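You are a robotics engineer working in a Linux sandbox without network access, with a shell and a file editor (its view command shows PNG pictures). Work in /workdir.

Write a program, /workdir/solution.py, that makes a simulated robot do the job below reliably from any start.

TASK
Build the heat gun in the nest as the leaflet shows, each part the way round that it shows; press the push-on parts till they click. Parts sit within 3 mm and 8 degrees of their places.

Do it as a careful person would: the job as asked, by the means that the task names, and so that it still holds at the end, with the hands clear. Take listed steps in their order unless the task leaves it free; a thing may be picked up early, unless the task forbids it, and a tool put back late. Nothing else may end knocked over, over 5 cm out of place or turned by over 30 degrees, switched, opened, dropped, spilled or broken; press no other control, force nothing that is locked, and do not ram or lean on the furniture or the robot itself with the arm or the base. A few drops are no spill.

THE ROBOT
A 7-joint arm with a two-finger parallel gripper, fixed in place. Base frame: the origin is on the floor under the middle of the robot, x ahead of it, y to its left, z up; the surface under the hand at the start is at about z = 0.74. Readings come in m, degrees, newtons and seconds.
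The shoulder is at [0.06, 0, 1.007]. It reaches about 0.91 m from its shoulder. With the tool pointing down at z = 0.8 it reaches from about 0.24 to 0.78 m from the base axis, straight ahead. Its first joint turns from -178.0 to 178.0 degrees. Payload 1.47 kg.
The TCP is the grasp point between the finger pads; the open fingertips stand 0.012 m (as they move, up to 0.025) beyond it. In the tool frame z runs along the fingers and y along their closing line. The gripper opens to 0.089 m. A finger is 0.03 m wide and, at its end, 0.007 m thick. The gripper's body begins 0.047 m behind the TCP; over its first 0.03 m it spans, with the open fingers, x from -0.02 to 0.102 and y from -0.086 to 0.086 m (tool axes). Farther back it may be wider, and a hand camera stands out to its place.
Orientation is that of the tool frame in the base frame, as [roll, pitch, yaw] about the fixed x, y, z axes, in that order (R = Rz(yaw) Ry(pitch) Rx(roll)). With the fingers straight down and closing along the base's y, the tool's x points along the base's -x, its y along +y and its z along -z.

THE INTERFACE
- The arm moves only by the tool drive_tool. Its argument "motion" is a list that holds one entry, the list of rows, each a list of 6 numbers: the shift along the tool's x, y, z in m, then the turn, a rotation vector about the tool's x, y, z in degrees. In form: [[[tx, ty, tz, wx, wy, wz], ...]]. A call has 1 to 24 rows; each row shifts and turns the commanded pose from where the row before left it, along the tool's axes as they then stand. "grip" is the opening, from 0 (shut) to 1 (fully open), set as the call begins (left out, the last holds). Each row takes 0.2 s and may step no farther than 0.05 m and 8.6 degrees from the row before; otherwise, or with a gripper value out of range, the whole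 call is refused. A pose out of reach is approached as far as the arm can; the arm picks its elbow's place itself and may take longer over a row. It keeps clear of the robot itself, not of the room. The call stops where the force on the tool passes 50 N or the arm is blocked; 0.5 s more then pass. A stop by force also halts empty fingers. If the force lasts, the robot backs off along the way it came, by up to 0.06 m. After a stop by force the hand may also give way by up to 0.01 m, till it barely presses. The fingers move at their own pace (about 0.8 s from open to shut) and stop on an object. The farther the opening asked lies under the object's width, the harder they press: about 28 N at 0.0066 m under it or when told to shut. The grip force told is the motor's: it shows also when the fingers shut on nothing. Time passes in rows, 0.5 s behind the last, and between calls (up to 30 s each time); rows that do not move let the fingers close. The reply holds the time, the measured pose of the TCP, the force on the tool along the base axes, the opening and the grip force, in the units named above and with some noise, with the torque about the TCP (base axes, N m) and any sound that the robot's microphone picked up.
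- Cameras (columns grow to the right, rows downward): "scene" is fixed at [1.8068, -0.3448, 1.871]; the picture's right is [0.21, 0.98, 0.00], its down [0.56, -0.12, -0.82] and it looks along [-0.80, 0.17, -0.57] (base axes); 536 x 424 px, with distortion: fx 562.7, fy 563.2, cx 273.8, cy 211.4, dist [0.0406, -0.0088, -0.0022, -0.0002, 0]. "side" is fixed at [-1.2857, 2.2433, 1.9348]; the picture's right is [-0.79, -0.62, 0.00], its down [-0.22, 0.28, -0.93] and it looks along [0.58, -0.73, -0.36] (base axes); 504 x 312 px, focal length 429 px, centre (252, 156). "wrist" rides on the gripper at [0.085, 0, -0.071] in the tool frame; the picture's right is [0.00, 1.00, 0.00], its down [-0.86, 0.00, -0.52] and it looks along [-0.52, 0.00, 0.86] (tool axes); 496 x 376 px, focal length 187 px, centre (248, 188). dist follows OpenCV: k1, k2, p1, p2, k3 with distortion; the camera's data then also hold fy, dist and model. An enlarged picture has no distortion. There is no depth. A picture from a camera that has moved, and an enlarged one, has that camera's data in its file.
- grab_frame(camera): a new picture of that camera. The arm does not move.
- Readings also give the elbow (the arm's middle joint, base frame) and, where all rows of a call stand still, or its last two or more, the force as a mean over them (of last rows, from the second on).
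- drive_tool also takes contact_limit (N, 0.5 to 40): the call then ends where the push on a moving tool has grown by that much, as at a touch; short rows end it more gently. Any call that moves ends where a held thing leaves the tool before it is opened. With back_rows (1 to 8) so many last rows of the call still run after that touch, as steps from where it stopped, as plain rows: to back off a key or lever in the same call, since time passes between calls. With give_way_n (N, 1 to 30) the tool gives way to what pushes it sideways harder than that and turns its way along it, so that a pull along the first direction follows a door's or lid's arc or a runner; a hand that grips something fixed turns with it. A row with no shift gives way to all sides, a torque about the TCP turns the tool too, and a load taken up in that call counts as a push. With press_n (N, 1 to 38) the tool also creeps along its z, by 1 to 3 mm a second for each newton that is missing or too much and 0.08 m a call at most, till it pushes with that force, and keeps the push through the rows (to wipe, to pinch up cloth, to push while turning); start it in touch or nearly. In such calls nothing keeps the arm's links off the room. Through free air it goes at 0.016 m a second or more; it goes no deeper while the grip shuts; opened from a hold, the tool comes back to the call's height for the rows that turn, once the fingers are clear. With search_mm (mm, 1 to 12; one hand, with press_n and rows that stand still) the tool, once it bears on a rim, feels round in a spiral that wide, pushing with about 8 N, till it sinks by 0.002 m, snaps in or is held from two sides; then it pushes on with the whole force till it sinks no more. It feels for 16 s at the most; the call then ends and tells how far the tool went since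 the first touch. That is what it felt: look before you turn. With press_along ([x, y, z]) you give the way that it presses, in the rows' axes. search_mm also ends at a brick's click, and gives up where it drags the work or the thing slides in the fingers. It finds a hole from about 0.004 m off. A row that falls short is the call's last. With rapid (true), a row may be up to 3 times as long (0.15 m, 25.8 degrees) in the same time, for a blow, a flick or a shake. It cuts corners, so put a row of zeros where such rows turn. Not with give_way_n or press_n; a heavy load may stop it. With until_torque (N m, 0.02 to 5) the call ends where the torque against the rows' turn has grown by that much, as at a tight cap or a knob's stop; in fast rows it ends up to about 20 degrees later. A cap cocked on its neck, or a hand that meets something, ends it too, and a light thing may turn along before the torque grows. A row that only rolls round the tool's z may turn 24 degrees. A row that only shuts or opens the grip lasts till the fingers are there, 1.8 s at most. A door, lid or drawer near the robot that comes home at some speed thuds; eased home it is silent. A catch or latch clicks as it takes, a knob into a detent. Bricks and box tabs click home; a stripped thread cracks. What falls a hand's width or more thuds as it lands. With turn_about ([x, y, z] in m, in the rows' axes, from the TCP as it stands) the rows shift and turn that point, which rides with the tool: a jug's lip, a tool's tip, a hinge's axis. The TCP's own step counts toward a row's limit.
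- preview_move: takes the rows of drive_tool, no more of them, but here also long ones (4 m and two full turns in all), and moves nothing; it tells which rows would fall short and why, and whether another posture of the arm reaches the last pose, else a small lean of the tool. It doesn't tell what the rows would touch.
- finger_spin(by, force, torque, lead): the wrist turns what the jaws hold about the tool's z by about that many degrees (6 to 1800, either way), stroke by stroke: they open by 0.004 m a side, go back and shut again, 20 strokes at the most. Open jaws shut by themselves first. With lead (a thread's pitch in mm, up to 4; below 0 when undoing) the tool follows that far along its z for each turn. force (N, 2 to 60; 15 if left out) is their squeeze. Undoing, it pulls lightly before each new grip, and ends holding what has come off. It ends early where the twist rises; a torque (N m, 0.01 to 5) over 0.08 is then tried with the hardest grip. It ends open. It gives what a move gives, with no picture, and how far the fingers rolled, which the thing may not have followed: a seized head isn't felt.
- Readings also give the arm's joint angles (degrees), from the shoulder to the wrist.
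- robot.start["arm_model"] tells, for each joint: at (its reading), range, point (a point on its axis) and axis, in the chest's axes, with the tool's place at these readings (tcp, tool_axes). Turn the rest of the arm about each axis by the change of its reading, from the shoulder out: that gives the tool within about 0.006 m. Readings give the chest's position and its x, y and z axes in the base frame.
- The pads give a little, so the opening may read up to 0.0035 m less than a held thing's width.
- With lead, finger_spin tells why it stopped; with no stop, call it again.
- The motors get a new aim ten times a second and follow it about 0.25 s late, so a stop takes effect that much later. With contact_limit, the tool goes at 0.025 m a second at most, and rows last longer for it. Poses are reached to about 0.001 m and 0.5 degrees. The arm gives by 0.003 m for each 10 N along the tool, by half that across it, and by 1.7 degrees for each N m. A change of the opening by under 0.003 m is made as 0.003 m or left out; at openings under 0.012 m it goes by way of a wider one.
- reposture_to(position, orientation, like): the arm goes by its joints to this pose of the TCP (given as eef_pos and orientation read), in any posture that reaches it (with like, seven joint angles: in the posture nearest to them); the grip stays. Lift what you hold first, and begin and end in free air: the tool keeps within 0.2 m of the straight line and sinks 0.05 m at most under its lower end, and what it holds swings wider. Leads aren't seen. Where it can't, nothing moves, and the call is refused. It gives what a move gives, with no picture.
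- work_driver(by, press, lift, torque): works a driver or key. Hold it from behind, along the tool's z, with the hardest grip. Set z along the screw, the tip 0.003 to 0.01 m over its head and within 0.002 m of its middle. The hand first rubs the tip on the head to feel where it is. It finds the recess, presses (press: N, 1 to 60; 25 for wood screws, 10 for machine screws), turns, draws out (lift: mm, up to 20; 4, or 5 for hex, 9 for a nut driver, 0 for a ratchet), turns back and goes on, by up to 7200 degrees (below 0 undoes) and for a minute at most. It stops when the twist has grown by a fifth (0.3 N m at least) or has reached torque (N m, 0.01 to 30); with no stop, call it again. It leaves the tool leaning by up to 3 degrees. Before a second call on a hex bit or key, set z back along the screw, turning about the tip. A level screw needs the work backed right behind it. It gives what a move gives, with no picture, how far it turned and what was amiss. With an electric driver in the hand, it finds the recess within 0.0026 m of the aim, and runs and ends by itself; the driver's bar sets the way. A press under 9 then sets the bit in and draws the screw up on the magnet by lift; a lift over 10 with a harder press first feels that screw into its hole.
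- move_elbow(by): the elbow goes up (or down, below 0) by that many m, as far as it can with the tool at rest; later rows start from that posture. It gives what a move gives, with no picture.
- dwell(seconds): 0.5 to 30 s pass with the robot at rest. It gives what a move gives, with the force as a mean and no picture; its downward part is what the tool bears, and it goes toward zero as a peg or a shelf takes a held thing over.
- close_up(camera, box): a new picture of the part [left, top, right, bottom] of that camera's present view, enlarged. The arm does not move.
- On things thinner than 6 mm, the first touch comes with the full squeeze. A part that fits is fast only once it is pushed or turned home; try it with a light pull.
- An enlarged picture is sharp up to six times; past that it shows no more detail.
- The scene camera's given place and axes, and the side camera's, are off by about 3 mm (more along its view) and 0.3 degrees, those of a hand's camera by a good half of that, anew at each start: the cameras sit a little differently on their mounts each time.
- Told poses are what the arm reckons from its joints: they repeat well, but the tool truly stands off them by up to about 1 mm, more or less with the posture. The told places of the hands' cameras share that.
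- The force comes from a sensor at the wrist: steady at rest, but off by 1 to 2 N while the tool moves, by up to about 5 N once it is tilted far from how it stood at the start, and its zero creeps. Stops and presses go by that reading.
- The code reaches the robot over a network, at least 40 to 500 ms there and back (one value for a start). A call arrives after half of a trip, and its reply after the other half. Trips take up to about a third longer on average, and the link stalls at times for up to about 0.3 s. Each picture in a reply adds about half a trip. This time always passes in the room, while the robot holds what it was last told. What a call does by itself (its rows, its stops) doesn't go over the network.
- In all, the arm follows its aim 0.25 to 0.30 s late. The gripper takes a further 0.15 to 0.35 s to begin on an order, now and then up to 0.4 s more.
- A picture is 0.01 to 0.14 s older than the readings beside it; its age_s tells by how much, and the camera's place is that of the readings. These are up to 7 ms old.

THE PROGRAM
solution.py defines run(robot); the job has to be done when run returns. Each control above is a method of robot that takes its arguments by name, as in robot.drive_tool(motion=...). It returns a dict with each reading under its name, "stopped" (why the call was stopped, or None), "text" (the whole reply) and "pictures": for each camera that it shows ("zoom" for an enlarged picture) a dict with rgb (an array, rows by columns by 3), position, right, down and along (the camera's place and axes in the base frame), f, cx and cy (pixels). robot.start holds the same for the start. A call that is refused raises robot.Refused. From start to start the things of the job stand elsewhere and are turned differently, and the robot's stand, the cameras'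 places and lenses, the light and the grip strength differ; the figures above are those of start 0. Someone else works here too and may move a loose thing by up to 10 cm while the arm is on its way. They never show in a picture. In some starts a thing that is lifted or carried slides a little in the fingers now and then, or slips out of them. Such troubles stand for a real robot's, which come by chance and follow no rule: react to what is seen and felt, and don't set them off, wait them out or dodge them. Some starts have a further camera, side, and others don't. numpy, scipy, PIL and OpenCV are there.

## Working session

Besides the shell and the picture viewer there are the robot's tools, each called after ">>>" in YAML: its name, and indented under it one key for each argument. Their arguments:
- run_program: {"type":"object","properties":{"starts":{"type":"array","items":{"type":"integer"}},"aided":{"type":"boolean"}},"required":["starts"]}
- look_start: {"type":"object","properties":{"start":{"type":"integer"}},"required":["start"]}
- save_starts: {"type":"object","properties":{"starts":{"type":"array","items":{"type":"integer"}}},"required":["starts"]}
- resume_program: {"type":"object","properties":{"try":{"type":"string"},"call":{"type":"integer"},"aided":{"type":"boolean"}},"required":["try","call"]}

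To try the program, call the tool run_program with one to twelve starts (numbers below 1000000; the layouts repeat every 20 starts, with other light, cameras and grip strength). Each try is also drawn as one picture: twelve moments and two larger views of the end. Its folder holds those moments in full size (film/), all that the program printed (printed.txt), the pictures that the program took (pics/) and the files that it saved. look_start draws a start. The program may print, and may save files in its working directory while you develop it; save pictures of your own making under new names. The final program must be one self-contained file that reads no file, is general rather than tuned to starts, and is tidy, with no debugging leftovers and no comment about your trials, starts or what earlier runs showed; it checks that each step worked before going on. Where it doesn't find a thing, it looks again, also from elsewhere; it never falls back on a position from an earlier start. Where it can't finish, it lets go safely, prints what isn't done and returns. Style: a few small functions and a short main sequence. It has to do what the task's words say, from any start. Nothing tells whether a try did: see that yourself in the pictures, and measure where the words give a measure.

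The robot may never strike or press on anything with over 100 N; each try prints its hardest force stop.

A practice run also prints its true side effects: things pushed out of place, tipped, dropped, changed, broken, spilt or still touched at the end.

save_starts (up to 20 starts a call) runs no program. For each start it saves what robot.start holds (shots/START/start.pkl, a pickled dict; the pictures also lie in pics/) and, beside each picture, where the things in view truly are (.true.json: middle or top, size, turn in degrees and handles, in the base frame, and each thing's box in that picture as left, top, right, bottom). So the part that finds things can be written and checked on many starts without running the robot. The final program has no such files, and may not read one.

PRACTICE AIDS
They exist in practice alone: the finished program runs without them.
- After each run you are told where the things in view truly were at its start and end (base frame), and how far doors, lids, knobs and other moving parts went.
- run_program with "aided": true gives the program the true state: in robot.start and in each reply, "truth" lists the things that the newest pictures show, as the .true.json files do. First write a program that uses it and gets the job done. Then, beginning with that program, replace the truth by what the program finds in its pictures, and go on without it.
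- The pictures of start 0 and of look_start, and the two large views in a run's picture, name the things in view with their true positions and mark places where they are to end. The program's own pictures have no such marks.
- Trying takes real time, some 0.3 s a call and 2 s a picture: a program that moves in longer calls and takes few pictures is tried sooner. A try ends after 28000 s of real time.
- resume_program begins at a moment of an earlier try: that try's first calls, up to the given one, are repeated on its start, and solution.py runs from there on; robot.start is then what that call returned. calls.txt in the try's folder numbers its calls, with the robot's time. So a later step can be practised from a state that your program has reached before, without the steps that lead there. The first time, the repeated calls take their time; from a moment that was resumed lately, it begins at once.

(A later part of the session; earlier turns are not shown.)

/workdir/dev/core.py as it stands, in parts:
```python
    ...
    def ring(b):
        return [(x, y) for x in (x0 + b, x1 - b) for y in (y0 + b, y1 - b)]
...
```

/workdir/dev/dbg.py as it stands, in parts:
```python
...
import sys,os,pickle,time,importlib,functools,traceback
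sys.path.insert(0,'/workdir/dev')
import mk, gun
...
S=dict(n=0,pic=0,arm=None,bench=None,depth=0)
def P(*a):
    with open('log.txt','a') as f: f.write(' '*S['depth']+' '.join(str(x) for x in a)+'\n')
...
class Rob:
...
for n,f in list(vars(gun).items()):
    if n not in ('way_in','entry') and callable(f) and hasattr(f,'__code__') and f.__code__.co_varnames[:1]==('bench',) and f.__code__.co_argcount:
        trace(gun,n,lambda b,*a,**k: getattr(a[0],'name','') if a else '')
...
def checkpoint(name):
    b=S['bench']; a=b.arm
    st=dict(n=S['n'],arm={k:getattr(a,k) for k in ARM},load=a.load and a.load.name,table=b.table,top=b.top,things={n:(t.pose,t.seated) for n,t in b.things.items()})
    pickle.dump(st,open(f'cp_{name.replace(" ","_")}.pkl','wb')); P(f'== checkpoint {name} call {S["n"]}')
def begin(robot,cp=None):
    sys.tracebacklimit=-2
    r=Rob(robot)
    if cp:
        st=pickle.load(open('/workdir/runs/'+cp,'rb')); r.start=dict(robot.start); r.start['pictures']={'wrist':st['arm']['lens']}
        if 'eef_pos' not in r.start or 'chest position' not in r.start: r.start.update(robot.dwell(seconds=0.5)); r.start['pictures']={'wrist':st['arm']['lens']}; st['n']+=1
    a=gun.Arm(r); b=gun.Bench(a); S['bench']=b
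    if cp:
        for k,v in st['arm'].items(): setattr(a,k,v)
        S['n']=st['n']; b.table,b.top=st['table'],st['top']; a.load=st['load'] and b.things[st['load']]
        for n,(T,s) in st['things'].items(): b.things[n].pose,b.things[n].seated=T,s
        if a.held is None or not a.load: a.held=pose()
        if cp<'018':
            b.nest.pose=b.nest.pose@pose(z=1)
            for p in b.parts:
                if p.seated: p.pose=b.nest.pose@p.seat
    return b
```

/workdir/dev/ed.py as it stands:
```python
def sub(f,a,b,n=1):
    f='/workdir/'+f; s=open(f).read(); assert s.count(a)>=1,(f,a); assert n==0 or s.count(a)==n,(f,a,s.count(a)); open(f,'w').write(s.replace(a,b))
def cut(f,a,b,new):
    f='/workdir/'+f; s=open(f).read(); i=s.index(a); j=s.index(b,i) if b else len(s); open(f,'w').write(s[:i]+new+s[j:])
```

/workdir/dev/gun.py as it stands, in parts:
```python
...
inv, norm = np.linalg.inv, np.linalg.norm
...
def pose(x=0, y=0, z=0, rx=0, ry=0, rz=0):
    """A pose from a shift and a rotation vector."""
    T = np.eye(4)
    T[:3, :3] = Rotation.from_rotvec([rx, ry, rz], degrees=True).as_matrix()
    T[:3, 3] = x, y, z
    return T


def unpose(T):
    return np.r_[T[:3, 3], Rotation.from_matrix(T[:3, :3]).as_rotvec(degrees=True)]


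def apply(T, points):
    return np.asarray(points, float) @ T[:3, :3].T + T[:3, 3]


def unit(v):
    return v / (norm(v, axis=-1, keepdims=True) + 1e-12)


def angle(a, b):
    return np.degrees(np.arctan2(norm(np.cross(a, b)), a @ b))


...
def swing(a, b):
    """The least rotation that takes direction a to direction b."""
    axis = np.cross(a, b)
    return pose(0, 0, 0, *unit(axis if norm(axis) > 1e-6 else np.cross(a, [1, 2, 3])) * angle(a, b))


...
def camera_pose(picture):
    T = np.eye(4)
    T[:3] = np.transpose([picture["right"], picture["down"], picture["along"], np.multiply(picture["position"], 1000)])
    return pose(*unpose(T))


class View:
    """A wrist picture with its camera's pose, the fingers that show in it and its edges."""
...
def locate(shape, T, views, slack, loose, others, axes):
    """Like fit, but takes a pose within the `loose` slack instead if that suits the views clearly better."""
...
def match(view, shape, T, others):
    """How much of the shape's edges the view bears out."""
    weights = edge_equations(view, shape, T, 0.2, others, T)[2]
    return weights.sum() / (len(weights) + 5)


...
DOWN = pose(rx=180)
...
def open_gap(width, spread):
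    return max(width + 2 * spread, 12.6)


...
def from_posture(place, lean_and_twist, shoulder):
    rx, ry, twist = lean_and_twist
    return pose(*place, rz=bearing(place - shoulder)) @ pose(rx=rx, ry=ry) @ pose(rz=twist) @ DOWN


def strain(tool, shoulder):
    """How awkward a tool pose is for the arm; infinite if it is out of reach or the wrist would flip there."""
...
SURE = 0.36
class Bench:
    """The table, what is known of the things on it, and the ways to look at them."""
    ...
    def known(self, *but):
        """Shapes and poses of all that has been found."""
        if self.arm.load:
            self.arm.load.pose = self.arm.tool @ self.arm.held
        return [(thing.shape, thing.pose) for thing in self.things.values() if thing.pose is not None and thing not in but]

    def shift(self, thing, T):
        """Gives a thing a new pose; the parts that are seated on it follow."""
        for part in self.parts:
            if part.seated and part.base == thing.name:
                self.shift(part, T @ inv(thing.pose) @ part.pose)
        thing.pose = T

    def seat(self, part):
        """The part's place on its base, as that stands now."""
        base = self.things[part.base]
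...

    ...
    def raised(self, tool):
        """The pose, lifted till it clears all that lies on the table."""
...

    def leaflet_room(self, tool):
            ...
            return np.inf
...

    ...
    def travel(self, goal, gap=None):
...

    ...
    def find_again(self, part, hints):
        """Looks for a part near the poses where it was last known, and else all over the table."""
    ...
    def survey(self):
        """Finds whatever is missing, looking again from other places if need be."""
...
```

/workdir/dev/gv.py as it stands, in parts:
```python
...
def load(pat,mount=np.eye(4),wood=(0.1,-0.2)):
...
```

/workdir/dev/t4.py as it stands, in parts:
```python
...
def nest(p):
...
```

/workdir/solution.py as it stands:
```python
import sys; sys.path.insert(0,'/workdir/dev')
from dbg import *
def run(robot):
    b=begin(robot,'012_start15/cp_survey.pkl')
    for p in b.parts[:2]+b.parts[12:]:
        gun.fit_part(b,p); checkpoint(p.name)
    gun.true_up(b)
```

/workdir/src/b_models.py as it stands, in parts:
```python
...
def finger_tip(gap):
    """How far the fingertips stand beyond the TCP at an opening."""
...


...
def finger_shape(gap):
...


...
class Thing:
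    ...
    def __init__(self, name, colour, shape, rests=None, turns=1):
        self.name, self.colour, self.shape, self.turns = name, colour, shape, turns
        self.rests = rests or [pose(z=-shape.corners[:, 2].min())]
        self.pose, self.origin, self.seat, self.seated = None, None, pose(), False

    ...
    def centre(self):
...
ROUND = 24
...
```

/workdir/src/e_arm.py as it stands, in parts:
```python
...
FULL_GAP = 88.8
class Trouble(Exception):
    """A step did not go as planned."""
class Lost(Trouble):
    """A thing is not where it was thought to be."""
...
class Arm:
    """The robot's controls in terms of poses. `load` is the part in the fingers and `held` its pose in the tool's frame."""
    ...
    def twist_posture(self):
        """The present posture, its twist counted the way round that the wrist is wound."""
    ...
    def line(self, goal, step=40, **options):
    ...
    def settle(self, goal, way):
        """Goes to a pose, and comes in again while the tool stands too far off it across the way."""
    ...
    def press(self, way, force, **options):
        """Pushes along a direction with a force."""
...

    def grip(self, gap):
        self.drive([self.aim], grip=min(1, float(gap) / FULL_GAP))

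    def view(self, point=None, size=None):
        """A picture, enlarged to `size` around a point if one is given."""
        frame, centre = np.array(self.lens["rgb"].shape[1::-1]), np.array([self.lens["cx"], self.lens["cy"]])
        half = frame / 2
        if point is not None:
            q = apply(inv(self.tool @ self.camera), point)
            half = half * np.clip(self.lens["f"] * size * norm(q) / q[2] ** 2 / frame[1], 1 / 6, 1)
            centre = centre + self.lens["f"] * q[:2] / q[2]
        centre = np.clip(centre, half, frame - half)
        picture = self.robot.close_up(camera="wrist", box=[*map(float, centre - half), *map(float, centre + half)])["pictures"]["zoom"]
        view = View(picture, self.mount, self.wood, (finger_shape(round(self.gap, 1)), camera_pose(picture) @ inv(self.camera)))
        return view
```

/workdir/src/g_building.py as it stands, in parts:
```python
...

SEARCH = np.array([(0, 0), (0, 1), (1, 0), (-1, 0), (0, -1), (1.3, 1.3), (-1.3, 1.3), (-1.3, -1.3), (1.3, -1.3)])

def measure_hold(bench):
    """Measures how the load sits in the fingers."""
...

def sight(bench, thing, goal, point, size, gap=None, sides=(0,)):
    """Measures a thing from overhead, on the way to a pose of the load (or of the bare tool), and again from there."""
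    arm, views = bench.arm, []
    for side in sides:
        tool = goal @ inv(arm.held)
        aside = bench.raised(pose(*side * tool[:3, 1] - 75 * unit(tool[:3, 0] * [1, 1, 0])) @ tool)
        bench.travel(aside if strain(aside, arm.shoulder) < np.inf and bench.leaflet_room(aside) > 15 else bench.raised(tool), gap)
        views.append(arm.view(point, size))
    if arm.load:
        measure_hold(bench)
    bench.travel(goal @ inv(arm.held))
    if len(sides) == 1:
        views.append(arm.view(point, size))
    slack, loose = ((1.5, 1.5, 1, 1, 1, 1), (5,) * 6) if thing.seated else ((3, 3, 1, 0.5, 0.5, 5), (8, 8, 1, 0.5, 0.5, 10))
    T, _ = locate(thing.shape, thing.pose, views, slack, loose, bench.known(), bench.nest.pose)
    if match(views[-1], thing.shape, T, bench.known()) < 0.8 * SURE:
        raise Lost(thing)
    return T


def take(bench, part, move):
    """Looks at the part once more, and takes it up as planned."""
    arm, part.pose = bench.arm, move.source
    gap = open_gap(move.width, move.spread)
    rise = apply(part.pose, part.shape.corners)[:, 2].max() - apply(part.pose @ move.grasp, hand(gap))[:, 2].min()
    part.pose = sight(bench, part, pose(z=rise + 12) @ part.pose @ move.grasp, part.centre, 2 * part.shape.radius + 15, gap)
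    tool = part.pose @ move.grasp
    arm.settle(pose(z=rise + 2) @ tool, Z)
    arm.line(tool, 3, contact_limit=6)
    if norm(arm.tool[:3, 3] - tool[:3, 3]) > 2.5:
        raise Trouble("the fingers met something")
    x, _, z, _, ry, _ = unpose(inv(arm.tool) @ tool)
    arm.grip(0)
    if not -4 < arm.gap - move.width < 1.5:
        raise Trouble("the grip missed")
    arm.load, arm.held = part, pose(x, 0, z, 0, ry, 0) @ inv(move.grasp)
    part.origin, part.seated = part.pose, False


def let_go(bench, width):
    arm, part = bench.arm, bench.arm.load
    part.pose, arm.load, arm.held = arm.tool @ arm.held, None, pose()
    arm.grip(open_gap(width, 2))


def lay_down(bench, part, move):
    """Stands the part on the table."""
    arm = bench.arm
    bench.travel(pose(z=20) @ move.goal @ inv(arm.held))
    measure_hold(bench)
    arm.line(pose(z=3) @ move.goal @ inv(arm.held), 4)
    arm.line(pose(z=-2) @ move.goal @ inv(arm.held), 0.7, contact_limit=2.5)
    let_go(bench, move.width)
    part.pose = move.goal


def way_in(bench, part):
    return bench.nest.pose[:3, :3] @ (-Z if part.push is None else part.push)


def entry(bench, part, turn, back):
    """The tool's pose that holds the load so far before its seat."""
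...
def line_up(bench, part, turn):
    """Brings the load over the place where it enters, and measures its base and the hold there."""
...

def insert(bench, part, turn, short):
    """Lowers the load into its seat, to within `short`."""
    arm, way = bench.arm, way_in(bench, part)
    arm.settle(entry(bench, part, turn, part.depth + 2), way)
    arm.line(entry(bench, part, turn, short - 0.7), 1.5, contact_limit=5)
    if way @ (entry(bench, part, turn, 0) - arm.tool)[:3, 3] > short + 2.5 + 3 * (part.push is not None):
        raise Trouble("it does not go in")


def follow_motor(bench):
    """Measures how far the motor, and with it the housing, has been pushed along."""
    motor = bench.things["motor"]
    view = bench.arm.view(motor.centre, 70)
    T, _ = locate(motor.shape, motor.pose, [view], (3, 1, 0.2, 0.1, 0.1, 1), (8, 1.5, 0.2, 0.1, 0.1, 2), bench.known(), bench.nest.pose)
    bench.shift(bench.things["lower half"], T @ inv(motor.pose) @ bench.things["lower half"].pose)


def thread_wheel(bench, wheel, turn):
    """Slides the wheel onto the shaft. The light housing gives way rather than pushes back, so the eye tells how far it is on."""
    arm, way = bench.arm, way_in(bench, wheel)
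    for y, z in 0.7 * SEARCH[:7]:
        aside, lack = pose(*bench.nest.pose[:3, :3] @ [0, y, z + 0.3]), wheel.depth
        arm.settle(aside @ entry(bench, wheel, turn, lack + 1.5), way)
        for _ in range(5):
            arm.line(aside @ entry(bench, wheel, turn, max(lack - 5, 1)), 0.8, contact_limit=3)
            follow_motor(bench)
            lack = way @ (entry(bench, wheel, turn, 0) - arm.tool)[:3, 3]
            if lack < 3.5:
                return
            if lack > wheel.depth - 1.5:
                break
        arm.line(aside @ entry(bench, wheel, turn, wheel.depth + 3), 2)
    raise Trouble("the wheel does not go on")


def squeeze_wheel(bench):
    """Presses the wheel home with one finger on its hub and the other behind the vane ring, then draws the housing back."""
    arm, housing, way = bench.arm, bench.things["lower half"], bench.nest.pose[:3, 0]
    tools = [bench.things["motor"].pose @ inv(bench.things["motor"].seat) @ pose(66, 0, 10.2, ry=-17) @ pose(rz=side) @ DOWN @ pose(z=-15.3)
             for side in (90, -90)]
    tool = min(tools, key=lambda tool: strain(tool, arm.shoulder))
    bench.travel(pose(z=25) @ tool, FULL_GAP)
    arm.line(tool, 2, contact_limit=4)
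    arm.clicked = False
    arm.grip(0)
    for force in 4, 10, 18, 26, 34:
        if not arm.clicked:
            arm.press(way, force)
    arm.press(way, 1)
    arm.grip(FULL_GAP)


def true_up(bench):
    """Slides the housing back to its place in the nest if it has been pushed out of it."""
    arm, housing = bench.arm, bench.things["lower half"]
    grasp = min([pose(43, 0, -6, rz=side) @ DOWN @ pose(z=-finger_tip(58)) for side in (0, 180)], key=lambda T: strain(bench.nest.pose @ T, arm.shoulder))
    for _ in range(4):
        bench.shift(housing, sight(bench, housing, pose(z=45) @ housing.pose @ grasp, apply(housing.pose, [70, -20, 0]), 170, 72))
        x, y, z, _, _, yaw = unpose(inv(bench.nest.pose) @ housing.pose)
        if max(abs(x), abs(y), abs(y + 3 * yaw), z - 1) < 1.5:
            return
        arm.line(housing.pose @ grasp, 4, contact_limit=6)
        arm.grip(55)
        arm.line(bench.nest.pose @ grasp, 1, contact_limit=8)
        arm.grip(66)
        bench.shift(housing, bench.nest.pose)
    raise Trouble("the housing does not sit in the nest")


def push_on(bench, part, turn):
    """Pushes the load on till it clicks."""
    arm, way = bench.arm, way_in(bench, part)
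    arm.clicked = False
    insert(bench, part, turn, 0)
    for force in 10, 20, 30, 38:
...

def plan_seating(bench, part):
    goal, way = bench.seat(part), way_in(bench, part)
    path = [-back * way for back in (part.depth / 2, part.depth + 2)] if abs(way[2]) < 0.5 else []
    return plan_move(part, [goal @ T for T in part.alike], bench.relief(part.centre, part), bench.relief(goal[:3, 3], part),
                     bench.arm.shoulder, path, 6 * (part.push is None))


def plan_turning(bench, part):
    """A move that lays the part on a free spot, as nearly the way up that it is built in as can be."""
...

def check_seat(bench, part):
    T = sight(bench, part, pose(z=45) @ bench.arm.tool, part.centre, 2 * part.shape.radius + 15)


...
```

View /workdir/start0/pics/000_scene.png

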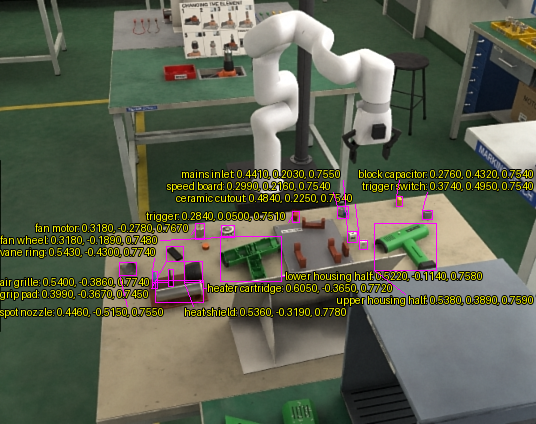

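```bash
cd /workdir && ls runs; ls runs/026*; ls v | head -50; dev/lg 026 "." 170 | grep -v "lack" | sed -n 1,60p
```

```text
002_start1
003_start0
004_start0
005_start15
006_start15
007_start15
008_start15
009_start15
010_start0
011_start0
011_start13
011_start19
011_start2
011_start5
011_start6
012_start15
013_start15
014_start15
015_start15
016_start15
017_start15
018_start15
019_start15
020_start15
021_start15
022_start15
023_start15
024_start15
025_start15
026_start15
calls.txt
cp_grip_pad.pkl
cp_heat_shield.pkl
cp_heater.pkl
cp_knob.pkl
cp_lower_half.pkl
cp_nozzle.pkl
cp_upper_half.pkl
film
film.png
fit
log.txt
pics
printed.txt
solution.py
w
a.png
b.png
c.png
d.png
leaf0.png
leaf1.png
leaf2.png
leaf3.png
m_scene0.png
m_scene1.png
m_wrist0.png
m_wrist1.png
s0.png
s13.png
s19.png
s2.png
s5.png
s6.png
> fit_part lower half
 > plan_seating lower half
  plan lower half 0.3s merit 12.5 w42 spread 6.0 short 0.0 tip [70.1 -96.6 -12.0] z [0.00 0.00 -1.00] x [0.26 0.97 0.00] pick [-0 0 3] place [-0 0 -35]
 > take lower half
  > sight lower half
   #83 t195 24r [-153.3 405.9 8.7] {'grip': 0.608} -> [294.2 -58.7 859.5] F[0.2 0.4 -0.1] g54.0/0 
   #84 t197 4r [-15.0 27.8 0.5] {'grip': 0.608} -> [273.7 -82.0 859.6] F[-0.3 0.2 0.2] g54.0/0 
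   #86 t199 8r [74.7 0.8 49.5]  -> [344.4 -105.8 810.1] F[0.0 0.1 0.5] g54.0/0 
   fit lower half [85, 87] [-0.65 0.60 0.61 -0.51 0.08 0.06] score 0.66 [0.68 0.64]
  #88 t202 4r [0.5 -0.8 9.0]  -> [345.7 -105.6 800.6] F[0.3 0.0 0.3] g54.0/0 
  #89 t204 3r [-0.4 -0.1 -0.1]  -> [345.4 -105.5 800.7] F[0.0 0.0 0.2] g54.0/0 
  #90 t205 3r [-0.2 -0.0 -0.1]  -> [345.3 -104.4 801.0] F[-0.1 -0.2 0.4] g54.0/0 
  #91 t206 3r [-0.1 0.3 0.0]  -> [344.5 -105.4 800.9] F[0.2 -0.1 0.4] g54.0/0 
  #92 t208 3r [0.1 -0.1 -0.0]  -> [344.6 -105.6 801.0] F[0.0 0.0 0.4] g54.0/0 
  #93 t210 7r [0.2 -0.2 19.3] {'contact_limit': 6} -> [344.2 -105.0 781.4] F[0.1 -0.2 0.5] g54.0/0 
  #94 t212 1r [0.0 0.0 0.0] {'grip': 0.0} -> [344.2 -105.1 781.4] F[0.4 0.0 0.9] g42.0/28 
 > line_up lower half
  > sight nest
   #95 t216 20r [-72.1 -243.7 -107.0]  -> [344.8 147.9 888.4] F[0.0 -0.1 -0.2] g42.0/27 
   > measure_hold 
    fit lower half [97] [-0.28 -0.04 0.00 -0.12 0.32 -0.10] score 0.60 [0.60]
   #98 t220 8r [76.0 -0.1 52.1]  -> [418.1 128.4 835.2] F[0.3 -0.2 -0.3] g42.0/28 
   fit nest [96, 99] [-0.00 0.03 0.69 0.18 -0.01 0.10] score 0.56 [0.49 0.75]
  > measure_hold 
   fit lower half [100] [-0.08 0.00 0.07 -0.00 -0.18 -0.03] score 0.60 [0.60]
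 > insert lower half
  #101 t223 2r [-0.2 0.0 5.4]  -> [418.0 128.3 829.8] F[0.0 -0.2 -0.3] g42.0/28 
  #102 t228 17r [0.1 -0.0 24.7] {'contact_limit': 5} -> [417.9 128.5 806.8] F[0.2 -0.4 0.7] g42.0/28 stopped in row 17: TOUCH
 > let_go 
  #103 t229 1r [-0.0 0.0 0.0] {'grip': 0.518} -> [417.8 128.4 806.7] F[-0.1 -0.1 0.3] g45.9/0 
 > check_seat lower half
  > sight lower half
   #104 t231 8r [-75.4 0.1 -63.6]  -> [345.4 147.5 870.0] F[0.0 -0.2 0.5] g45.9/0 
   #106 t234 7r [75.0 0.1 18.4]  -> [418.1 127.6 851.2] F[0.1 -0.3 0.0] g45.9/0 
   fit lower half [105, 107] [0.17 -0.46 -0.12 -0.58 0.28 0.09] score 0.66 [0.69 0.64]
== checkpoint lower half call 107
> fit_part heater
 > plan_seating heater
  plan heater 3.5s merit 7.6 w34.9 spread 6.0 short 0.0 tip [212.2 -0.0 -6.0] z [0.00 -0.00 -1.00] x [1.00 -0.00 -0.00] pick [-0 0 -48] place [-0 -0 -88]
 > take heater
  > sight heater
   #108 t243 19r [436.0 136.9 -19.7] {'grip': 0.528} -> [607.3 -267.7 870.2] F[0.0 -0.3 0.5] g45.9/0 
   #110 t245 7r [74.9 -0.6 42.2]  -> [622.0 -341.1 828.5] F[0.3 0.4 0.6] g45.9/0 
   fit heater [109, 111] [-0.34 -0.09 -0.58 -0.10 0.39 0.17] score 0.60 [0.60 0.59]
  #112 t248 4r [-0.2 -0.3 11.0]  -> [622.0 -340.5 817.6] F[0.1 -0.3 0.3] g45.9/0 
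  #113 t249 3r [0.1 -0.3 0.1]  -> [622.5 -341.0 817.9] F[-0.2 -0.3 0.2] g45.9/0 
  #114 t250 3r [-0.1 -0.1 0.2]  -> [622.4 -340.2 817.0] F[-0.1 -0.2 0.3] g45.9/0 
  #115 t252 3r [0.2 -0.1 -0.1]  -> [622.3 -340.9 817.5] F[0.1 -0.1 0.3] g45.9/0 
  #116 t253 3r [-0.1 -0.2 0.1]  -> [622.4 -340.7 817.5] F[0.1 -0.2 0.2] g45.9/0 
  #117 t256 10r [0.2 -0.1 28.2] {'contact_limit': 6} -> [622.6 -340.2 788.9] F[0.2 -0.2 0.5] g45.9/0 
  #118 t258 1r [0.0 0.0 0.0] {'grip': 0.0} -> [622.6 -340.1 788.9] F[0.3 -0.2 0.6] g34.7/28 
 > line_up heater
  > sight lower half
   #119 t262 19r [-406.4 62.2 -96.7]  -> [515.6 62.4 886.7] F[0.2 -0.1 -0.4] g34.7/28 
   > measure_hold 
    fit heater [121] [-0.47 -0.15 -0.65 0.41 0.14 0.23] score 0.60 [0.60]
   #122 t265 8r [75.7 0.1 45.0]  -> [514.8 -13.6 841.9] F[0.0 -0.5 -0.4] g34.7/28 
   fit lower half [120, 123] [0.35 -0.40 0.21 -0.24 0.53 0.22] score 0.51 [0.47 0.60]
  > measure_hold 
   fit heater [124] [-0.59 0.11 1.15 -0.11 3.00 -0.28] score 0.68 [0.68]
```

```bash
cd /workdir && dev/lg 026 "push_on|press_n|contact_limit|fit |plan " 215 | sed -n '/plan upper/,$p' | sed -e 's/contact_limit/cl/; s/the tool pressed.*//' | cut -c1-200; stat -c '%y %n' runs/026*/solution.py runs/026*/film.png runs/023*/solution.py runs/023*/film.png runs/011*/film.png runs/011_start0/solution.py
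```

```text
  plan upper half 0.5s merit 8.0 w58 spread 6.0 short 0.0 tip [47.8 -0.5 1.3] z [-0.01 -0.00 -1.00] x [1.00 0.00 -0.01] pick [-0 0 47] place [0 0 -108]
   fit upper half [135, 137] [0.38 -0.91 -0.05 0.32 -0.10 0.02] score 0.71 [0.74 0.67]
  #142 t301 12r [-0.0 -0.1 35.2] {'cl': 6} -> [522.1 377.3 762.0] F[0.0 -0.1 0.4] g69.7/0 
    fit upper half [147] [-0.26 0.08 0.99 0.07 -0.59 0.21] score 0.75 [0.75]
   fit lower half [146, 149] [0.36 -0.97 -0.46 1.37 -0.51 -0.68] score 0.65 [0.61 0.62]
   fit upper half [150] [0.04 0.03 0.04 -0.04 -0.04 -0.04] score 0.77 [0.77]
 > push_on upper half
   #156 t325 12r [-0.0 0.4 16.8] {'cl': 5} -> [514.0 150.3 821.9] F[0.1 -0.6 1.0] g58.0/28 stopped in row 12: TOUCH
  #157 t326 4r [0.0 0.0 0.0] {'press_n': 10} -> [514.4 150.6 820.7] F[-1.5 0.3 8.1] g58.0/28 
  #158 t328 4r [0.0 0.0 0.0] {'press_n': 20} -> [515.3 150.8 817.2] F[-3.3 -1.3 18.6] g58.0/28 
  #159 t329 4r [0.0 0.0 0.0] {'press_n': 30} -> [515.7 151.1 816.1] F[-8.0 -1.6 28.5] g58.0/27 heard: snap
  #160 t331 4r [-0.0 0.0 0.0] {'press_n': 1} -> [513.3 150.9 816.1] F[-0.4 0.2 0.9] g58.0/28 
   fit upper half [163, 165] [-0.63 0.61 -0.82 -1.55 0.17 -0.05] score 0.74 [0.74 0.72]
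  plan heat shield 0.5s merit 10.6 w57.0 spread 6.0 short 0.0 tip [193.8 -2.3 -11.3] z [-0.00 0.02 -1.00] x [1.00 -0.01 -0.00] pick [-0 0 -50] place [-0 -1 -91]
   fit heat shield [167, 169] [-0.35 0.03 -0.21 0.04 -0.02 0.01] score 0.78 [0.79 0.79]
  #172 t353 14r [0.1 0.1 40.1] {'cl': 6} -> [541.0 -265.2 787.0] F[0.3 -0.2 0.6] g69.2/0 
    fit heat shield [178] [-0.14 -0.05 -0.17 -0.02 0.01 -0.22] score 0.68 [0.70]
   fit heater [175, 177] [-1.54 0.13 -2.23 -0.06 0.32 0.04] score 0.71 [0.70 0.70]
   fit heat shield [180] [-0.00 -0.02 -0.03 -0.01 -0.01 -0.08] score 0.70 [0.73]
 > push_on heat shield
   #186 t380 24r [-35.7 0.5 0.1] {'cl': 5} -> [513.4 -26.7 802.7] F[0.2 -0.1 0.5] g56.0/28 
   #187 t385 23r [-33.9 0.8 0.3] {'cl': 5} -> [513.0 6.1 802.3] F[-0.7 -3.5 1.0] g56.0/28 heard: snap
  #188 t387 4r [0.0 0.0 0.0] {'press_n': 1} -> [513.0 6.0 802.2] F[-0.7 -1.0 0.6] g56.0/28 
   fit heat shield [191, 193] [0.39 0.52 -0.07 0.38 0.09 -0.07] score 0.70 [0.76 0.70]
  plan nozzle 0.6s merit 10.1 w39.6 spread 6.0 short 0.0 tip [236.5 -2.5 -13.9] z [-0.01 0.02 -1.00] x [-1.00 0.01 0.01] pick [-11 18 -148] place [0 -1 94]
   fit nozzle [195, 197] [-0.14 0.33 -0.36 1.16 0.39 -0.19] score 0.57 [0.62 0.58]
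  #201 t409 14r [-13.9 -0.0 37.7] {'cl': 6} -> [644.6 -138.4 768.9] F[0.3 -0.1 0.2] g52.1/0 
    fit nozzle [208] [-0.15 -0.02 -0.32 -0.02 3.58 -0.09] score 0.73 [0.76]
   fit heater [205, 207] [-0.41 0.71 -0.30 0.03 0.06 0.22] score 0.66 [0.65 0.61]
   fit nozzle [210] [0.01 -0.03 -0.08 0.00 0.03 0.03] score 0.73 [0.76]
 > push_on nozzle
   #216 t440 15r [21.5 0.0 -1.2] {'cl': 5} -> [512.7 -42.5 803.5] F[0.0 -0.1 0.1] g39.2/28 stopped in row 15: TOUCH
  #217 t442 4r [-0.0 -0.0 0.0] {'press_n': 10} -> [512.7 -38.1 803.7] F[0.8 -6.7 0.1] g39.2/28 heard: snap
  #218 t443 4r [0.0 -0.0 0.0] {'press_n': 1} -> [512.9 -38.1 803.5] F[0.5 -1.0 0.4] g39.2/28 
   fit nozzle [221, 223] [0.60 0.10 0.36 0.06 -0.34 -0.04] score 0.66 [0.64 0.68]
  plan knob 1.1s merit 10.6 w22 spread 6.0 short 0.0 tip [76.3 -2.3 32.2] z [-0.00 0.02 -1.00] x [-0.25 0.97 0.02] pick [-0 0 4] place [-0 -1 -1]
   fit knob [225, 227] [0.06 0.06 0.34 0.19 -0.05 -1.11] score 0.63 [0.67 0.67]
  #229 t463 5r [0.0 0.0 13.3] {'cl': 6} -> [342.3 -326.3 766.3] F[0.0 -0.1 0.6] g33.6/0 
    fit knob [233] [-0.46 -0.05 -0.46 -0.06 0.57 -0.00] score 0.69 [0.73]
   fit upper half [232, 235] [-1.12 0.76 -0.19 -1.54 0.07 0.18] score 0.76 [0.79 0.76]
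   fit knob [236] [-0.02 -0.02 -0.06 -0.03 0.10 0.00] score 0.70 [0.74]
 > push_on knob
   #239 t479 8r [0.3 0.0 10.7] {'cl': 5} -> [514.0 123.8 855.0] F[0.0 0.1 0.5] g21.6/28 stopped in row 5: TOUCH
  #240 t481 4r [0.0 0.0 0.0] {'press_n': 10} -> [515.2 124.0 855.0] F[-2.5 -0.4 10.5] g21.6/28 
  #241 t482 4r [0.0 0.0 0.0] {'press_n': 20} -> [516.9 123.8 848.6] F[-2.5 -1.5 17.6] g21.6/28 heard: snap
  #242 t484 4r [0.0 -0.0 0.0] {'press_n': 1} -> [513.9 123.4 848.5] F[0.4 0.0 0.7] g21.6/28 
   fit knob [245, 247] [0.56 0.20 -0.47 0.68 0.26 -0.03] score 0.63 [0.70 0.66]
  plan grip pad 0.5s merit 10.4 w23 spread 6.0 short 0.0 tip [72.0 -88.9 23.3] z [-0.00 -0.01 -1.00] x [0.26 0.96 -0.01] pick [-0 0 8] place [0 0 -34]
   fit grip pad [249, 251] [0.19 0.08 0.23 -0.07 0.20 0.06] score 0.56 [0.57 0.57]
  #254 t504 4r [-0.1 -0.0 9.9] {'cl': 6} -> [435.1 -367.0 766.1] F[0.2 -0.3 0.7] g35.3/0 
    fit grip pad [259] [-0.32 -0.06 -0.40 0.08 0.54 1.16] score 0.42 [0.48]
   fit upper half [258, 261] [0.84 -0.37 3.39 2.52 -1.02 -0.39] score 0.78 [0.78 0.73]
   fit grip pad [262] [-0.89 -0.30 1.17 0.09 -1.37 -0.58] score 0.52 [0.56]
 > push_on grip pad
   #266 t521 4r [-0.3 -0.1 5.7] {'cl': 5} -> [424.8 126.5 842.8] F[0.7 -0.2 0.4] g22.7/28 
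  #267 t523 4r [-0.0 0.0 0.0] {'press_n': 10} -> [425.8 127.1 841.9] F[-2.2 -1.1 10.5] g22.7/28 
  #268 t524 4r [0.0 0.0 0.0] {'press_n': 20} -> [426.2 127.2 841.3] F[-4.2 -2.6 19.0] g22.7/28 
  #269 t526 4r [0.0 0.0 0.0] {'press_n': 30} -> [426.3 127.2 839.6] F[-9.6 -4.8 28.7] g22.7/28 heard: snap
  #270 t527 4r [0.0 0.0 0.0] {'press_n': 1} -> [424.5 126.8 839.8] F[0.6 0.1 0.7] g22.7/28 
   fit grip pad [273, 275] [0.30 0.65 -2.18 -2.11 0.80 0.58] score 0.48 [0.47 0.52]
  fit lower half [277, 279] [1.59 0.65 -2.84 -4.98 -10.56 0.01] score 0.34 [0.54 0.22]
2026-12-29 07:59:04.687808594 +0000 runs/026_start15/solution.py
1970-01-01 00:00:00.000000000 +0000 runs/026_start15/film.png
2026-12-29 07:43:11.596593152 +0000 runs/023_start15/solution.py
1970-01-01 00:00:00.000000000 +0000 runs/023_start15/film.png
1970-01-01 00:00:00.000000000 +0000 runs/011_start0/film.png
1970-01-01 00:00:00.000000000 +0000 runs/011_start13/film.png
1970-01-01 00:00:00.000000000 +0000 runs/011_start19/film.png
1970-01-01 00:00:00.000000000 +0000 runs/011_start2/film.png
1970-01-01 00:00:00.000000000 +0000 runs/011_start5/film.png
1970-01-01 00:00:00.000000000 +0000 runs/011_start6/film.png
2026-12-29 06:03:55.473601741 +0000 runs/011_start0/solution.py
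```

```bash
cd /workdir && cp -r src /workdir/dev/src_ctx4 && cat > /tmp/e1.py <<'EOF'
import sys; sys.path.insert(0,'/workdir/dev')
from ed import *
g='src/g_building.py'
cut(g,'def sight(','def take(','''def sight(bench, thing, goal, point, size, gap=None, sides=(0,)):
    """Measures a thing from overhead, on the way to a pose of the load (or of the bare tool), and again from there."""
    arm, views = bench.arm, []
    for side in sides:
        tool = goal @ inv(arm.held)
        aside = bench.raised(pose(*side * tool[:3, 1] - 75 * unit(tool[:3, 0] * [1, 1, 0])) @ tool)
        bench.travel(aside if strain(aside, arm.shoulder) < np.inf and bench.leaflet_room(aside) > 15 else bench.raised(tool), gap)
        views.append(arm.view(point, size))
    if arm.load:
        measure_hold(bench)
    bench.travel(goal @ inv(arm.held))
    if len(sides) == 1:
        views.append(arm.view(point, size))
    guess, slack, loose = thing.pose, (3, 3, 1, 0.5, 0.5, 5), (8, 8, 1, 0.5, 0.5, 10)
    if thing.seated and thing.name.endswith("half"):
        x, y, _, _, _, yaw = unpose(inv(bench.nest.pose) @ guess)
        guess, slack, loose = bench.nest.pose @ pose(x, y, rz=yaw), (1.5, 1.5, 0.4, 0.25, 0.25, 1), (5, 5, 2, 2, 2, 3)
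    elif thing.seated:
        slack, loose = (1.5, 1.5, 1, 1, 1, 1), (5,) * 6
    T, _ = locate(thing.shape, guess, views, slack, loose, bench.known(), bench.nest.pose)
    if match(views[-1], thing.shape, T, bench.known()) < 0.8 * SURE:
        raise Lost(thing)
    return T


''')
cut(g,'def lay_down(','def way_in(','''def lay_down(bench, goal):
    """Stands the load on the table or in the rack."""
    arm, part = bench.arm, bench.arm.load
    bench.travel(pose(z=35) @ goal @ inv(arm.held))
    measure_hold(bench)
    arm.line(pose(z=-2) @ goal @ inv(arm.held), 3, contact_limit=2.5)
    let_go(bench)
    part.pose = goal


''')
sub(g,'''def let_go(bench, width):
    arm, part = bench.arm, bench.arm.load
    part.pose, arm.load, arm.held = arm.tool @ arm.held, None, pose()
    arm.grip(open_gap(width, 2))
''','''def let_go(bench):
    arm, part = bench.arm, bench.arm.load
    part.pose, arm.load, arm.held = arm.tool @ arm.held, None, pose()
    arm.grip(open_gap(arm.gap, 2.2))
''')
cut(g,'def insert(','def follow_motor(','''def lack(bench, part, turn):
    """How far the load still has to go to its seat."""
    return way_in(bench, part) @ (entry(bench, part, turn, 0) - bench.arm.tool)[:3, 3]


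def offsets(bench, part):
    """Small shifts across the way in, to be tried in turn."""
    across = bench.nest.pose[:3, :3] @ swing(Z, np.abs(-Z if part.push is None else part.push))[:3, :2]
    return [pose(*across @ offset) for offset in SEARCH]


def insert(bench, part, turn, short, play):
    """Brings the load to within `short` of its seat, give or take some play; where it catches, tries again a little aside."""
    arm, way = bench.arm, way_in(bench, part)
    for aside in offsets(bench, part):
        arm.settle(aside @ entry(bench, part, turn, part.depth + 2), way)
        arm.line(aside @ entry(bench, part, turn, short - 0.7), 1.5, contact_limit=5)
        if arm.clicked or lack(bench, part, turn) < short + play:
            return
        arm.line(aside @ entry(bench, part, turn, part.depth + 3), 3)
        measure_hold(bench)
    raise Trouble(f"the {part.name} does not go in")


''')
sub(g,'''    for y, z in 0.7 * SEARCH[:7]:
        aside, lack = pose(*bench.nest.pose[:3, :3] @ [0, y, z + 0.3]), wheel.depth
        arm.settle(aside @ entry(bench, wheel, turn, lack + 1.5), way)
        for _ in range(5):
            arm.line(aside @ entry(bench, wheel, turn, max(lack - 5, 1)), 0.8, contact_limit=3)
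            follow_motor(bench)
            lack = way @ (entry(bench, wheel, turn, 0) - arm.tool)[:3, 3]
            if lack < 3.5:
                return
            if lack > wheel.depth - 1.5:
                break
''','''    for aside in offsets(bench, wheel):
        aside, rest = pose(z=0.3) @ aside, wheel.depth
        arm.settle(aside @ entry(bench, wheel, turn, rest + 1.5), way)
        for _ in range(5):
            arm.line(aside @ entry(bench, wheel, turn, max(rest - 5, 1)), 0.8, contact_limit=3)
            follow_motor(bench)
            rest = lack(bench, wheel, turn)
            if rest < 3.5:
                return
            if rest > wheel.depth - 1.5:
                break
''')
sub(g,"SEARCH = np.array(","SEARCH = 0.8 * np.array(")
cut(g,'def squeeze_wheel(','def plan_seating(','''def squeeze_wheel(bench):
    """Presses the wheel home with one finger on its hub and the other behind the vane ring."""
    arm, motor, way = bench.arm, bench.things["motor"], bench.nest.pose[:3, 0]
    tools = [motor.pose @ inv(motor.seat) @ pose(66, 0, 10.2, ry=-17) @ pose(rz=side) @ DOWN @ pose(z=-15.3) for side in (90, -90)]
    tool = min(tools, key=lambda tool: strain(tool, arm.shoulder))
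    bench.travel(pose(z=25) @ tool, FULL_GAP)
    arm.line(tool, 2, contact_limit=4)
    arm.grip(0)
    arm.press_home(way, (4, 10, 18, 26, 34))
    arm.grip(FULL_GAP)


def press_down(bench, part):
    """Presses a part home with the shut fingertips."""
    arm, top = bench.arm, apply(part.pose, part.shape.corners)[:, 2].max()
    tool = from_posture(np.r_[part.centre[:2], top + finger_tip(14)], (0, 0, arm.twist_posture()[2]), arm.shoulder)
    bench.travel(pose(z=8) @ tool, 14)
    arm.line(pose(z=-20) @ tool, 1.5, contact_limit=5)
    arm.press_home(-Z, (20, 30, 38))


def true_up(bench, half):
    """Slides the housing back to its place in the nest if it has been pushed out of it."""
    arm, housing = bench.arm, bench.things["lower half"]
    grasp = min([pose(43, 0, -6, rz=side) @ DOWN @ pose(z=-finger_tip(58)) for side in (0, 180)], key=lambda T: strain(bench.nest.pose @ T, arm.shoulder))
    for _ in range(4):
        bench.shift(housing, sight(bench, half, pose(z=45) @ housing.pose @ grasp, apply(housing.pose, [70, -20, 0]), 170, 72))
        x, y, z, _, _, yaw = unpose(inv(bench.nest.pose) @ housing.pose)
        if max(abs(x), abs(y), abs(y + 3 * yaw), z - 1) < 1.8:
            return
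        arm.line(housing.pose @ grasp, 4, contact_limit=6)
        arm.grip(55)
        arm.line(bench.nest.pose @ grasp, 1, contact_limit=8)
        arm.grip(66)
        bench.shift(housing, bench.nest.pose)
    raise Trouble("the housing does not sit in the nest")


''')
cut(g,'def check_seat(',None,'''def build_in(bench, part):
    """Carries a part to its seat, or, if no grasp allows that, lays it down another way up."""
    arm, move = bench.arm, plan_seating(bench, part)
    if move is None:
        move = plan_turning(bench, part)
        take(bench, part, move)
        lay_down(bench, move.goal)
        return
    take(bench, part, move)
    turn, arm.clicked = inv(bench.seat(part)) @ move.goal, False
    line_up(bench, part, turn)
    if part.name == "fan wheel":
        thread_wheel(bench, part, turn)
    elif part.push is None:
        insert(bench, part, turn, move.short, 2.5)
    else:
        insert(bench, part, turn, 0, min(7, part.depth + 1))
        arm.press_home(way_in(bench, part), (10, 20, 30, 38))
    let_go(bench)
    part.pose, part.seated, part.clicked = bench.seat(part), True, arm.clicked


def drive_home(bench, part):
    """Presses a push-on part that has not clicked yet."""
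    if part.name == "fan wheel":
        squeeze_wheel(bench)
    elif part.push[2]:
        press_down(bench, part)
    part.clicked = bench.arm.clicked


def check_seat(bench, part):
    """Looks whether a part sits in its place; if not, it counts as loose again."""
    tool = bench.arm.tool
    T = sight(bench, part, pose(*(part.centre - tool[:3, 3]) * [1, 1, 0]) @ pose(z=45) @ tool, part.centre, 2 * part.shape.radius + 15)
    off = norm(apply(T, part.shape.centre) - apply(bench.seat(part), part.shape.centre))
    tilt = angle(T[:3, 2], bench.seat(part)[:3, 2]) if part.turns == ROUND else norm(unpose(inv(T) @ bench.seat(part))[3:])
    if (off > 3 or tilt > 8) and not part.clicked:
        part.pose, part.seated = T, False


def recover(bench, trouble, part):
    """Frees the hand after a mishap, and finds again what was lost."""
    arm, lost = bench.arm, getattr(trouble, "thing", part)
    hints = [lost.pose]
    if arm.load is lost and isinstance(trouble, Lost):
        hints = [arm.tool @ arm.held, lost.origin]
        arm.load, arm.held = None, pose()
    elif arm.load:
        lay_down(bench, arm.load.origin)
        hints = [lost.pose]
    elif arm.gap < 80:
        arm.grip(arm.gap + 5)
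    arm.line(bench.raised(arm.aim))
    bench.find_again(lost, hints)


def fit_part(bench, part):
    """Builds a part in, and starts over after a mishap."""
    for _ in range(7):
        try:
            if not part.seated:
                build_in(bench, part)
            if part.seated and part.push is not None and not part.clicked:
                drive_home(bench, part)
            if part.seated:
                check_seat(bench, part)
            if part.seated and (part.push is None or part.clicked):
                return
        except Trouble as trouble:
            recover(bench, trouble, part)
    raise Trouble(f"the {part.name} could not be fitted")


def stand_clear(bench):
    """Puts down whatever is in the hand, and lifts the hand away."""
    arm = bench.arm
    if arm.load:
        lay_down(bench, arm.load.origin)
    arm.line(pose(z=40) @ bench.raised(arm.aim))


def run(robot):
    bench = Bench(Arm(robot))
    try:
        bench.survey()
        for part in bench.parts:
            fit_part(bench, part)
            if part.name in ("fan wheel", "grip pad"):
                true_up(bench, bench.things["upper half" if part.name == "grip pad" else "lower half"])
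    except Trouble as trouble:
        print(f"Stopped: {trouble}. Not fitted:", ", ".join(part.name for part in bench.parts if not part.seated))
    stand_clear(bench)
''')
a='src/e_arm.py'
sub(a,'''    def grip(self, gap):''','''    def press_home(self, way, forces):
        """Pushes harder and harder till a click is heard, then eases off."""
        for force in forces:
            if not self.clicked:
                self.press(way, force)
        self.press(way, 1)

    def grip(self, gap):''')
sub(a,'''        view = View(picture, self.mount, self.wood, (finger_shape(round(self.gap, 1)), camera_pose(picture) @ inv(self.camera)))
        return view
''','''        return View(picture, self.mount, self.wood, (finger_shape(round(self.gap, 1)), camera_pose(picture) @ inv(self.camera)))
''')
sub('src/b_models.py','''self.pose, self.origin, self.seat, self.seated = None, None, pose(), False''','''self.pose, self.origin, self.seat, self.seated, self.clicked = None, None, pose(), False, False''')
EOF
python /tmp/e1.py && cat > solution.py <<'EOF'
import sys; sys.path.insert(0,'/workdir/dev')
from dbg import *
def run(robot):
    whole(robot)
EOF
cat >> dev/dbg.py <<'EOF'
def whole(robot):
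    sys.tracebacklimit=None; del sys.tracebacklimit
    r=Rob(robot); B=gun.Bench
    def mk_bench(a): S['bench']=B(a); return S['bench']
    gun.Bench=mk_bench
    fp=gun.fit_part
    def fit_part(b,p):
        if p is b.parts[0]: checkpoint('survey')
        fp(b,p); checkpoint(p.name)
    gun.fit_part=fit_part
    t=time.time()
    try: gun.run(r)
    except Exception: P('CRASH',traceback.format_exc()); raise
    finally: P(f'== end real {time.time()-t:.0f}s cpu {time.process_time():.0f}s')
EOF
sed -i "s/if n not in ('way_in','entry') and/if n not in ('way_in','entry','lack','offsets','let_go') and/" dev/dbg.py
sed -i "s/things={n:(t.pose,t.seated) for/things={n:(t.pose,t.seated,t.clicked) for/; s/for n,(T,s) in st\['things'\].items(): b.things\[n\].pose,b.things\[n\].seated=T,s/for n,(T,s,*c) in st['things'].items(): b.things[n].pose,b.things[n].seated,b.things[n].clicked=T,s,bool(c and c[0])/" dev/dbg.py
python -c "import sys; sys.path.insert(0,'dev'); import dbg"
```

```text
(no output)
```

>>> run_program:
  starts: [0,2]

```text
start 0: the program crashed; ended at 9 s after 2 calls; force stops 0; side effects: none; picture: runs/027_start0/film.png
truly, at the start (base frame, m): lower housing half middle [0.522, -0.114, 0.758], turned 105.0 degrees; air grille middle [0.54, -0.386, 0.774], turned 5.0 degrees; vane ring middle [0.543, -0.43, 0.774], turned 2.0 degrees; heater cartridge middle [0.605, -0.365, 0.772], turned -2.0 degrees; fan motor middle [0.318, -0.278, 0.767], turned 133.0 degrees; ceramic cutout middle [0.484, 0.225, 0.754], turned 78.0 degrees; trigger switch middle [0.374, 0.495, 0.754], turned -2.0 degrees; speed board middle [0.299, 0.216, 0.754], turned 143.0 degrees; block capacitor middle [0.276, 0.432, 0.754], turned -7.0 degrees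; mains inlet middle [0.441, 0.203, 0.755], turned 95.0 degrees; trigger middle [0.284, 0.05, 0.751], turned 57.0 degrees; fan wheel middle [0.318, -0.189, 0.748], turned -149.0 degrees; upper housing half middle [0.538, 0.389, 0.759], turned 109.0 degrees; heat shield middle [0.536, -0.319, 0.778], turned -86.0 degrees; spot nozzle middle [0.446, -0.515, 0.755], turned -49.0 degrees; grip pad middle [0.399, -0.367, 0.745], turned -49.0 degrees
truly, at the end (base frame, m): lower housing half middle [0.522, -0.114, 0.758], turned 105.0 degrees; air grille middle [0.54, -0.386, 0.774], turned 5.0 degrees; vane ring middle [0.543, -0.43, 0.774], turned 2.0 degrees; heater cartridge middle [0.605, -0.365, 0.772], turned -2.0 degrees; fan motor middle [0.318, -0.278, 0.767], turned 133.0 degrees; ceramic cutout middle [0.484, 0.225, 0.754], turned 78.0 degrees; trigger switch middle [0.374, 0.495, 0.754], turned -2.0 degrees; speed board middle [0.299, 0.216, 0.754], turned 143.0 degrees; block capacitor middle [0.276, 0.432, 0.754], turned -7.0 degrees; mains inlet middle [0.441, 0.203, 0.755], turned 95.0 degrees; trigger middle [0.284, 0.05, 0.751], turned 57.0 degrees; fan wheel middle [0.318, -0.189, 0.748], turned -149.0 degrees; upper housing half middle [0.538, 0.389, 0.759], turned 109.0 degrees; heat shield middle [0.536, -0.319, 0.778], turned -86.0 degrees; spot nozzle middle [0.446, -0.515, 0.755], turned -49.0 degrees; grip pad middle [0.399, -0.367, 0.745], turned -49.0 degrees
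Traceback (most recent call last):
  File "solution.py", line 4, in run
    whole(robot)
    ~~~~~^^^^^^^
  File "/workdir/dev/dbg.py", line 109, in whole
    try: gun.run(r)
         ~~~~~~~^^^
  File "/workdir/dev/gun.py", line 1379, in run
    bench.survey()
    ~~~~~~~~~~~~^^
  File "/workdir/dev/gun.py", line 1076, in survey
    wide, tiles = self.scan(shift)
                  ~~~~~~~~~^^^^^^^
  File "/workdir/dev/gun.py", line 978, in scan
    self.travel(station @ pose(580, 0, 430, ry=-25) @ DOWN @ pose(*-CAMERA), FULL_GAP)
    ~~~~~~~~~~~^^^^^^^^^^^^^^^^^^^^^^^^^^^^^^^^^^^^^^^^^^^^^^^^^^^^^^^^^^^^^^^^^^^^^^^
  File "/workdir/dev/gun.py", line 962, in travel
    if not self.arm.follow(max(routes, key=lambda route: min(25, *map(self.leaflet_room, route))), **options):
           ~~~~~~~~~~~~~~~^^^^^^^^^^^^^^^^^^^^^^^^^^^^^^^^^^^^^^^^^^^^^^^^^^^^^^^^^^^^^^^^^^^^^^^^^^^^^^^^^^^
  File "/workdir/dev/dbg.py", line 31, in g
    t=time.process_time(); r=f(*a,**k); show(r,time.process_time()-t,*a,**k); return r
                                        ~~~~^^^^^^^^^^^^^^^^^^^^^^^^^^^^^^^^
  File "/workdir/dev/dbg.py", line 71, in on_line
    if len(poses)>1 and norm(poses[-2][:3,3]-g[:3,3])<4: P('   lack(gun)',f1((apply(g,25*Z)-apply(arm.tool,25*Z))@(S['bench'].nest.pose[:3,:3]),2),f1(unpose(inv(arm.tool)@g)[3:],2))
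                                                                                                                   ~~~~~~~~~~~~~~~~~~~~^^^^^^^
TypeError: 'NoneType' object is not subscriptable

start 2: the program crashed; ended at 8 s after 2 calls; force stops 0; side effects: none; picture: runs/027_start2/film.png
truly, at the start (base frame, m): lower housing half middle [0.448, 0.148, 0.758], turned -52.0 degrees; air grille middle [0.738, 0.126, 0.774], turned 42.0 degrees; vane ring middle [0.766, 0.093, 0.774], turned 39.0 degrees; heater cartridge middle [0.778, 0.182, 0.772], turned 35.0 degrees; fan motor middle [0.648, -0.076, 0.767], turned 134.0 degrees; ceramic cutout middle [0.195, 0.253, 0.754], turned -149.0 degrees; trigger switch middle [0.146, 0.287, 0.754], turned 171.0 degrees; speed board middle [0.064, 0.495, 0.754], turned -160.0 degrees; block capacitor middle [0.138, 0.413, 0.754], turned 83.0 degrees; mains inlet middle [0.337, 0.558, 0.755], turned 140.0 degrees; trigger middle [-0.025, 0.527, 0.751], turned 13.0 degrees; fan wheel middle [0.747, -0.027, 0.748], turned 98.0 degrees; upper housing half middle [0.215, 0.723, 0.759], turned 69.0 degrees; heat shield middle [0.695, 0.178, 0.778], turned -49.0 degrees; spot nozzle middle [0.588, 0.048, 0.755], turned -43.0 degrees; grip pad middle [0.614, -0.012, 0.745], turned 133.0 degrees
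truly, at the end (base frame, m): lower housing half middle [0.448, 0.148, 0.758], turned -52.0 degrees; air grille middle [0.738, 0.126, 0.774], turned 42.0 degrees; vane ring middle [0.766, 0.093, 0.774], turned 39.0 degrees; heater cartridge middle [0.778, 0.182, 0.772], turned 35.0 degrees; fan motor middle [0.648, -0.076, 0.767], turned 134.0 degrees; ceramic cutout middle [0.195, 0.253, 0.754], turned -149.0 degrees; trigger switch middle [0.146, 0.287, 0.754], turned 171.0 degrees; speed board middle [0.064, 0.495, 0.754], turned -160.0 degrees; block capacitor middle [0.138, 0.413, 0.754], turned 83.0 degrees; mains inlet middle [0.337, 0.558, 0.755], turned 140.0 degrees; trigger middle [-0.025, 0.527, 0.751], turned 13.0 degrees; fan wheel middle [0.747, -0.027, 0.748], turned 98.0 degrees; upper housing half middle [0.215, 0.723, 0.759], turned 69.0 degrees; heat shield middle [0.695, 0.178, 0.778], turned -49.0 degrees; spot nozzle middle [0.588, 0.048, 0.755], turned -43.0 degrees; grip pad middle [0.614, -0.012, 0.745], turned 133.0 degrees
Traceback (most recent call last):
  File "solution.py", line 4, in run
    whole(robot)
    ~~~~~^^^^^^^
  File "/workdir/dev/dbg.py", line 109, in whole
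    try: gun.run(r)
         ~~~~~~~^^^
  File "/workdir/dev/gun.py", line 1379, in run
    bench.survey()
    ~~~~~~~~~~~~^^
  File "/workdir/dev/gun.py", line 1076, in survey
    wide, tiles = self.scan(shift)
                  ~~~~~~~~~^^^^^^^
  File "/workdir/dev/gun.py", line 978, in scan
    self.travel(station @ pose(580, 0, 430, ry=-25) @ DOWN @ pose(*-CAMERA), FULL_GAP)
    ~~~~~~~~~~~^^^^^^^^^^^^^^^^^^^^^^^^^^^^^^^^^^^^^^^^^^^^^^^^^^^^^^^^^^^^^^^^^^^^^^^
  File "/workdir/dev/gun.py", line 962, in travel
    if not self.arm.follow(max(routes, key=lambda route: min(25, *map(self.leaflet_room, route))), **options):
           ~~~~~~~~~~~~~~~^^^^^^^^^^^^^^^^^^^^^^^^^^^^^^^^^^^^^^^^^^^^^^^^^^^^^^^^^^^^^^^^^^^^^^^^^^^^^^^^^^^
  File "/workdir/dev/dbg.py", line 31, in g
    t=time.process_time(); r=f(*a,**k); show(r,time.process_time()-t,*a,**k); return r
                                        ~~~~^^^^^^^^^^^^^^^^^^^^^^^^^^^^^^^^
  File "/workdir/dev/dbg.py", line 71, in on_line
    if len(poses)>1 and norm(poses[-2][:3,3]-g[:3,3])<4: P('   lack(gun)',f1((apply(g,25*Z)-apply(arm.tool,25*Z))@(S['bench'].nest.pose[:3,:3]),2),f1(unpose(inv(arm.tool)@g)[3:],2))
                                                                                                                   ~~~~~~~~~~~~~~~~~~~~^^^^^^^
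TypeError: 'NoneType' object is not subscriptable
```

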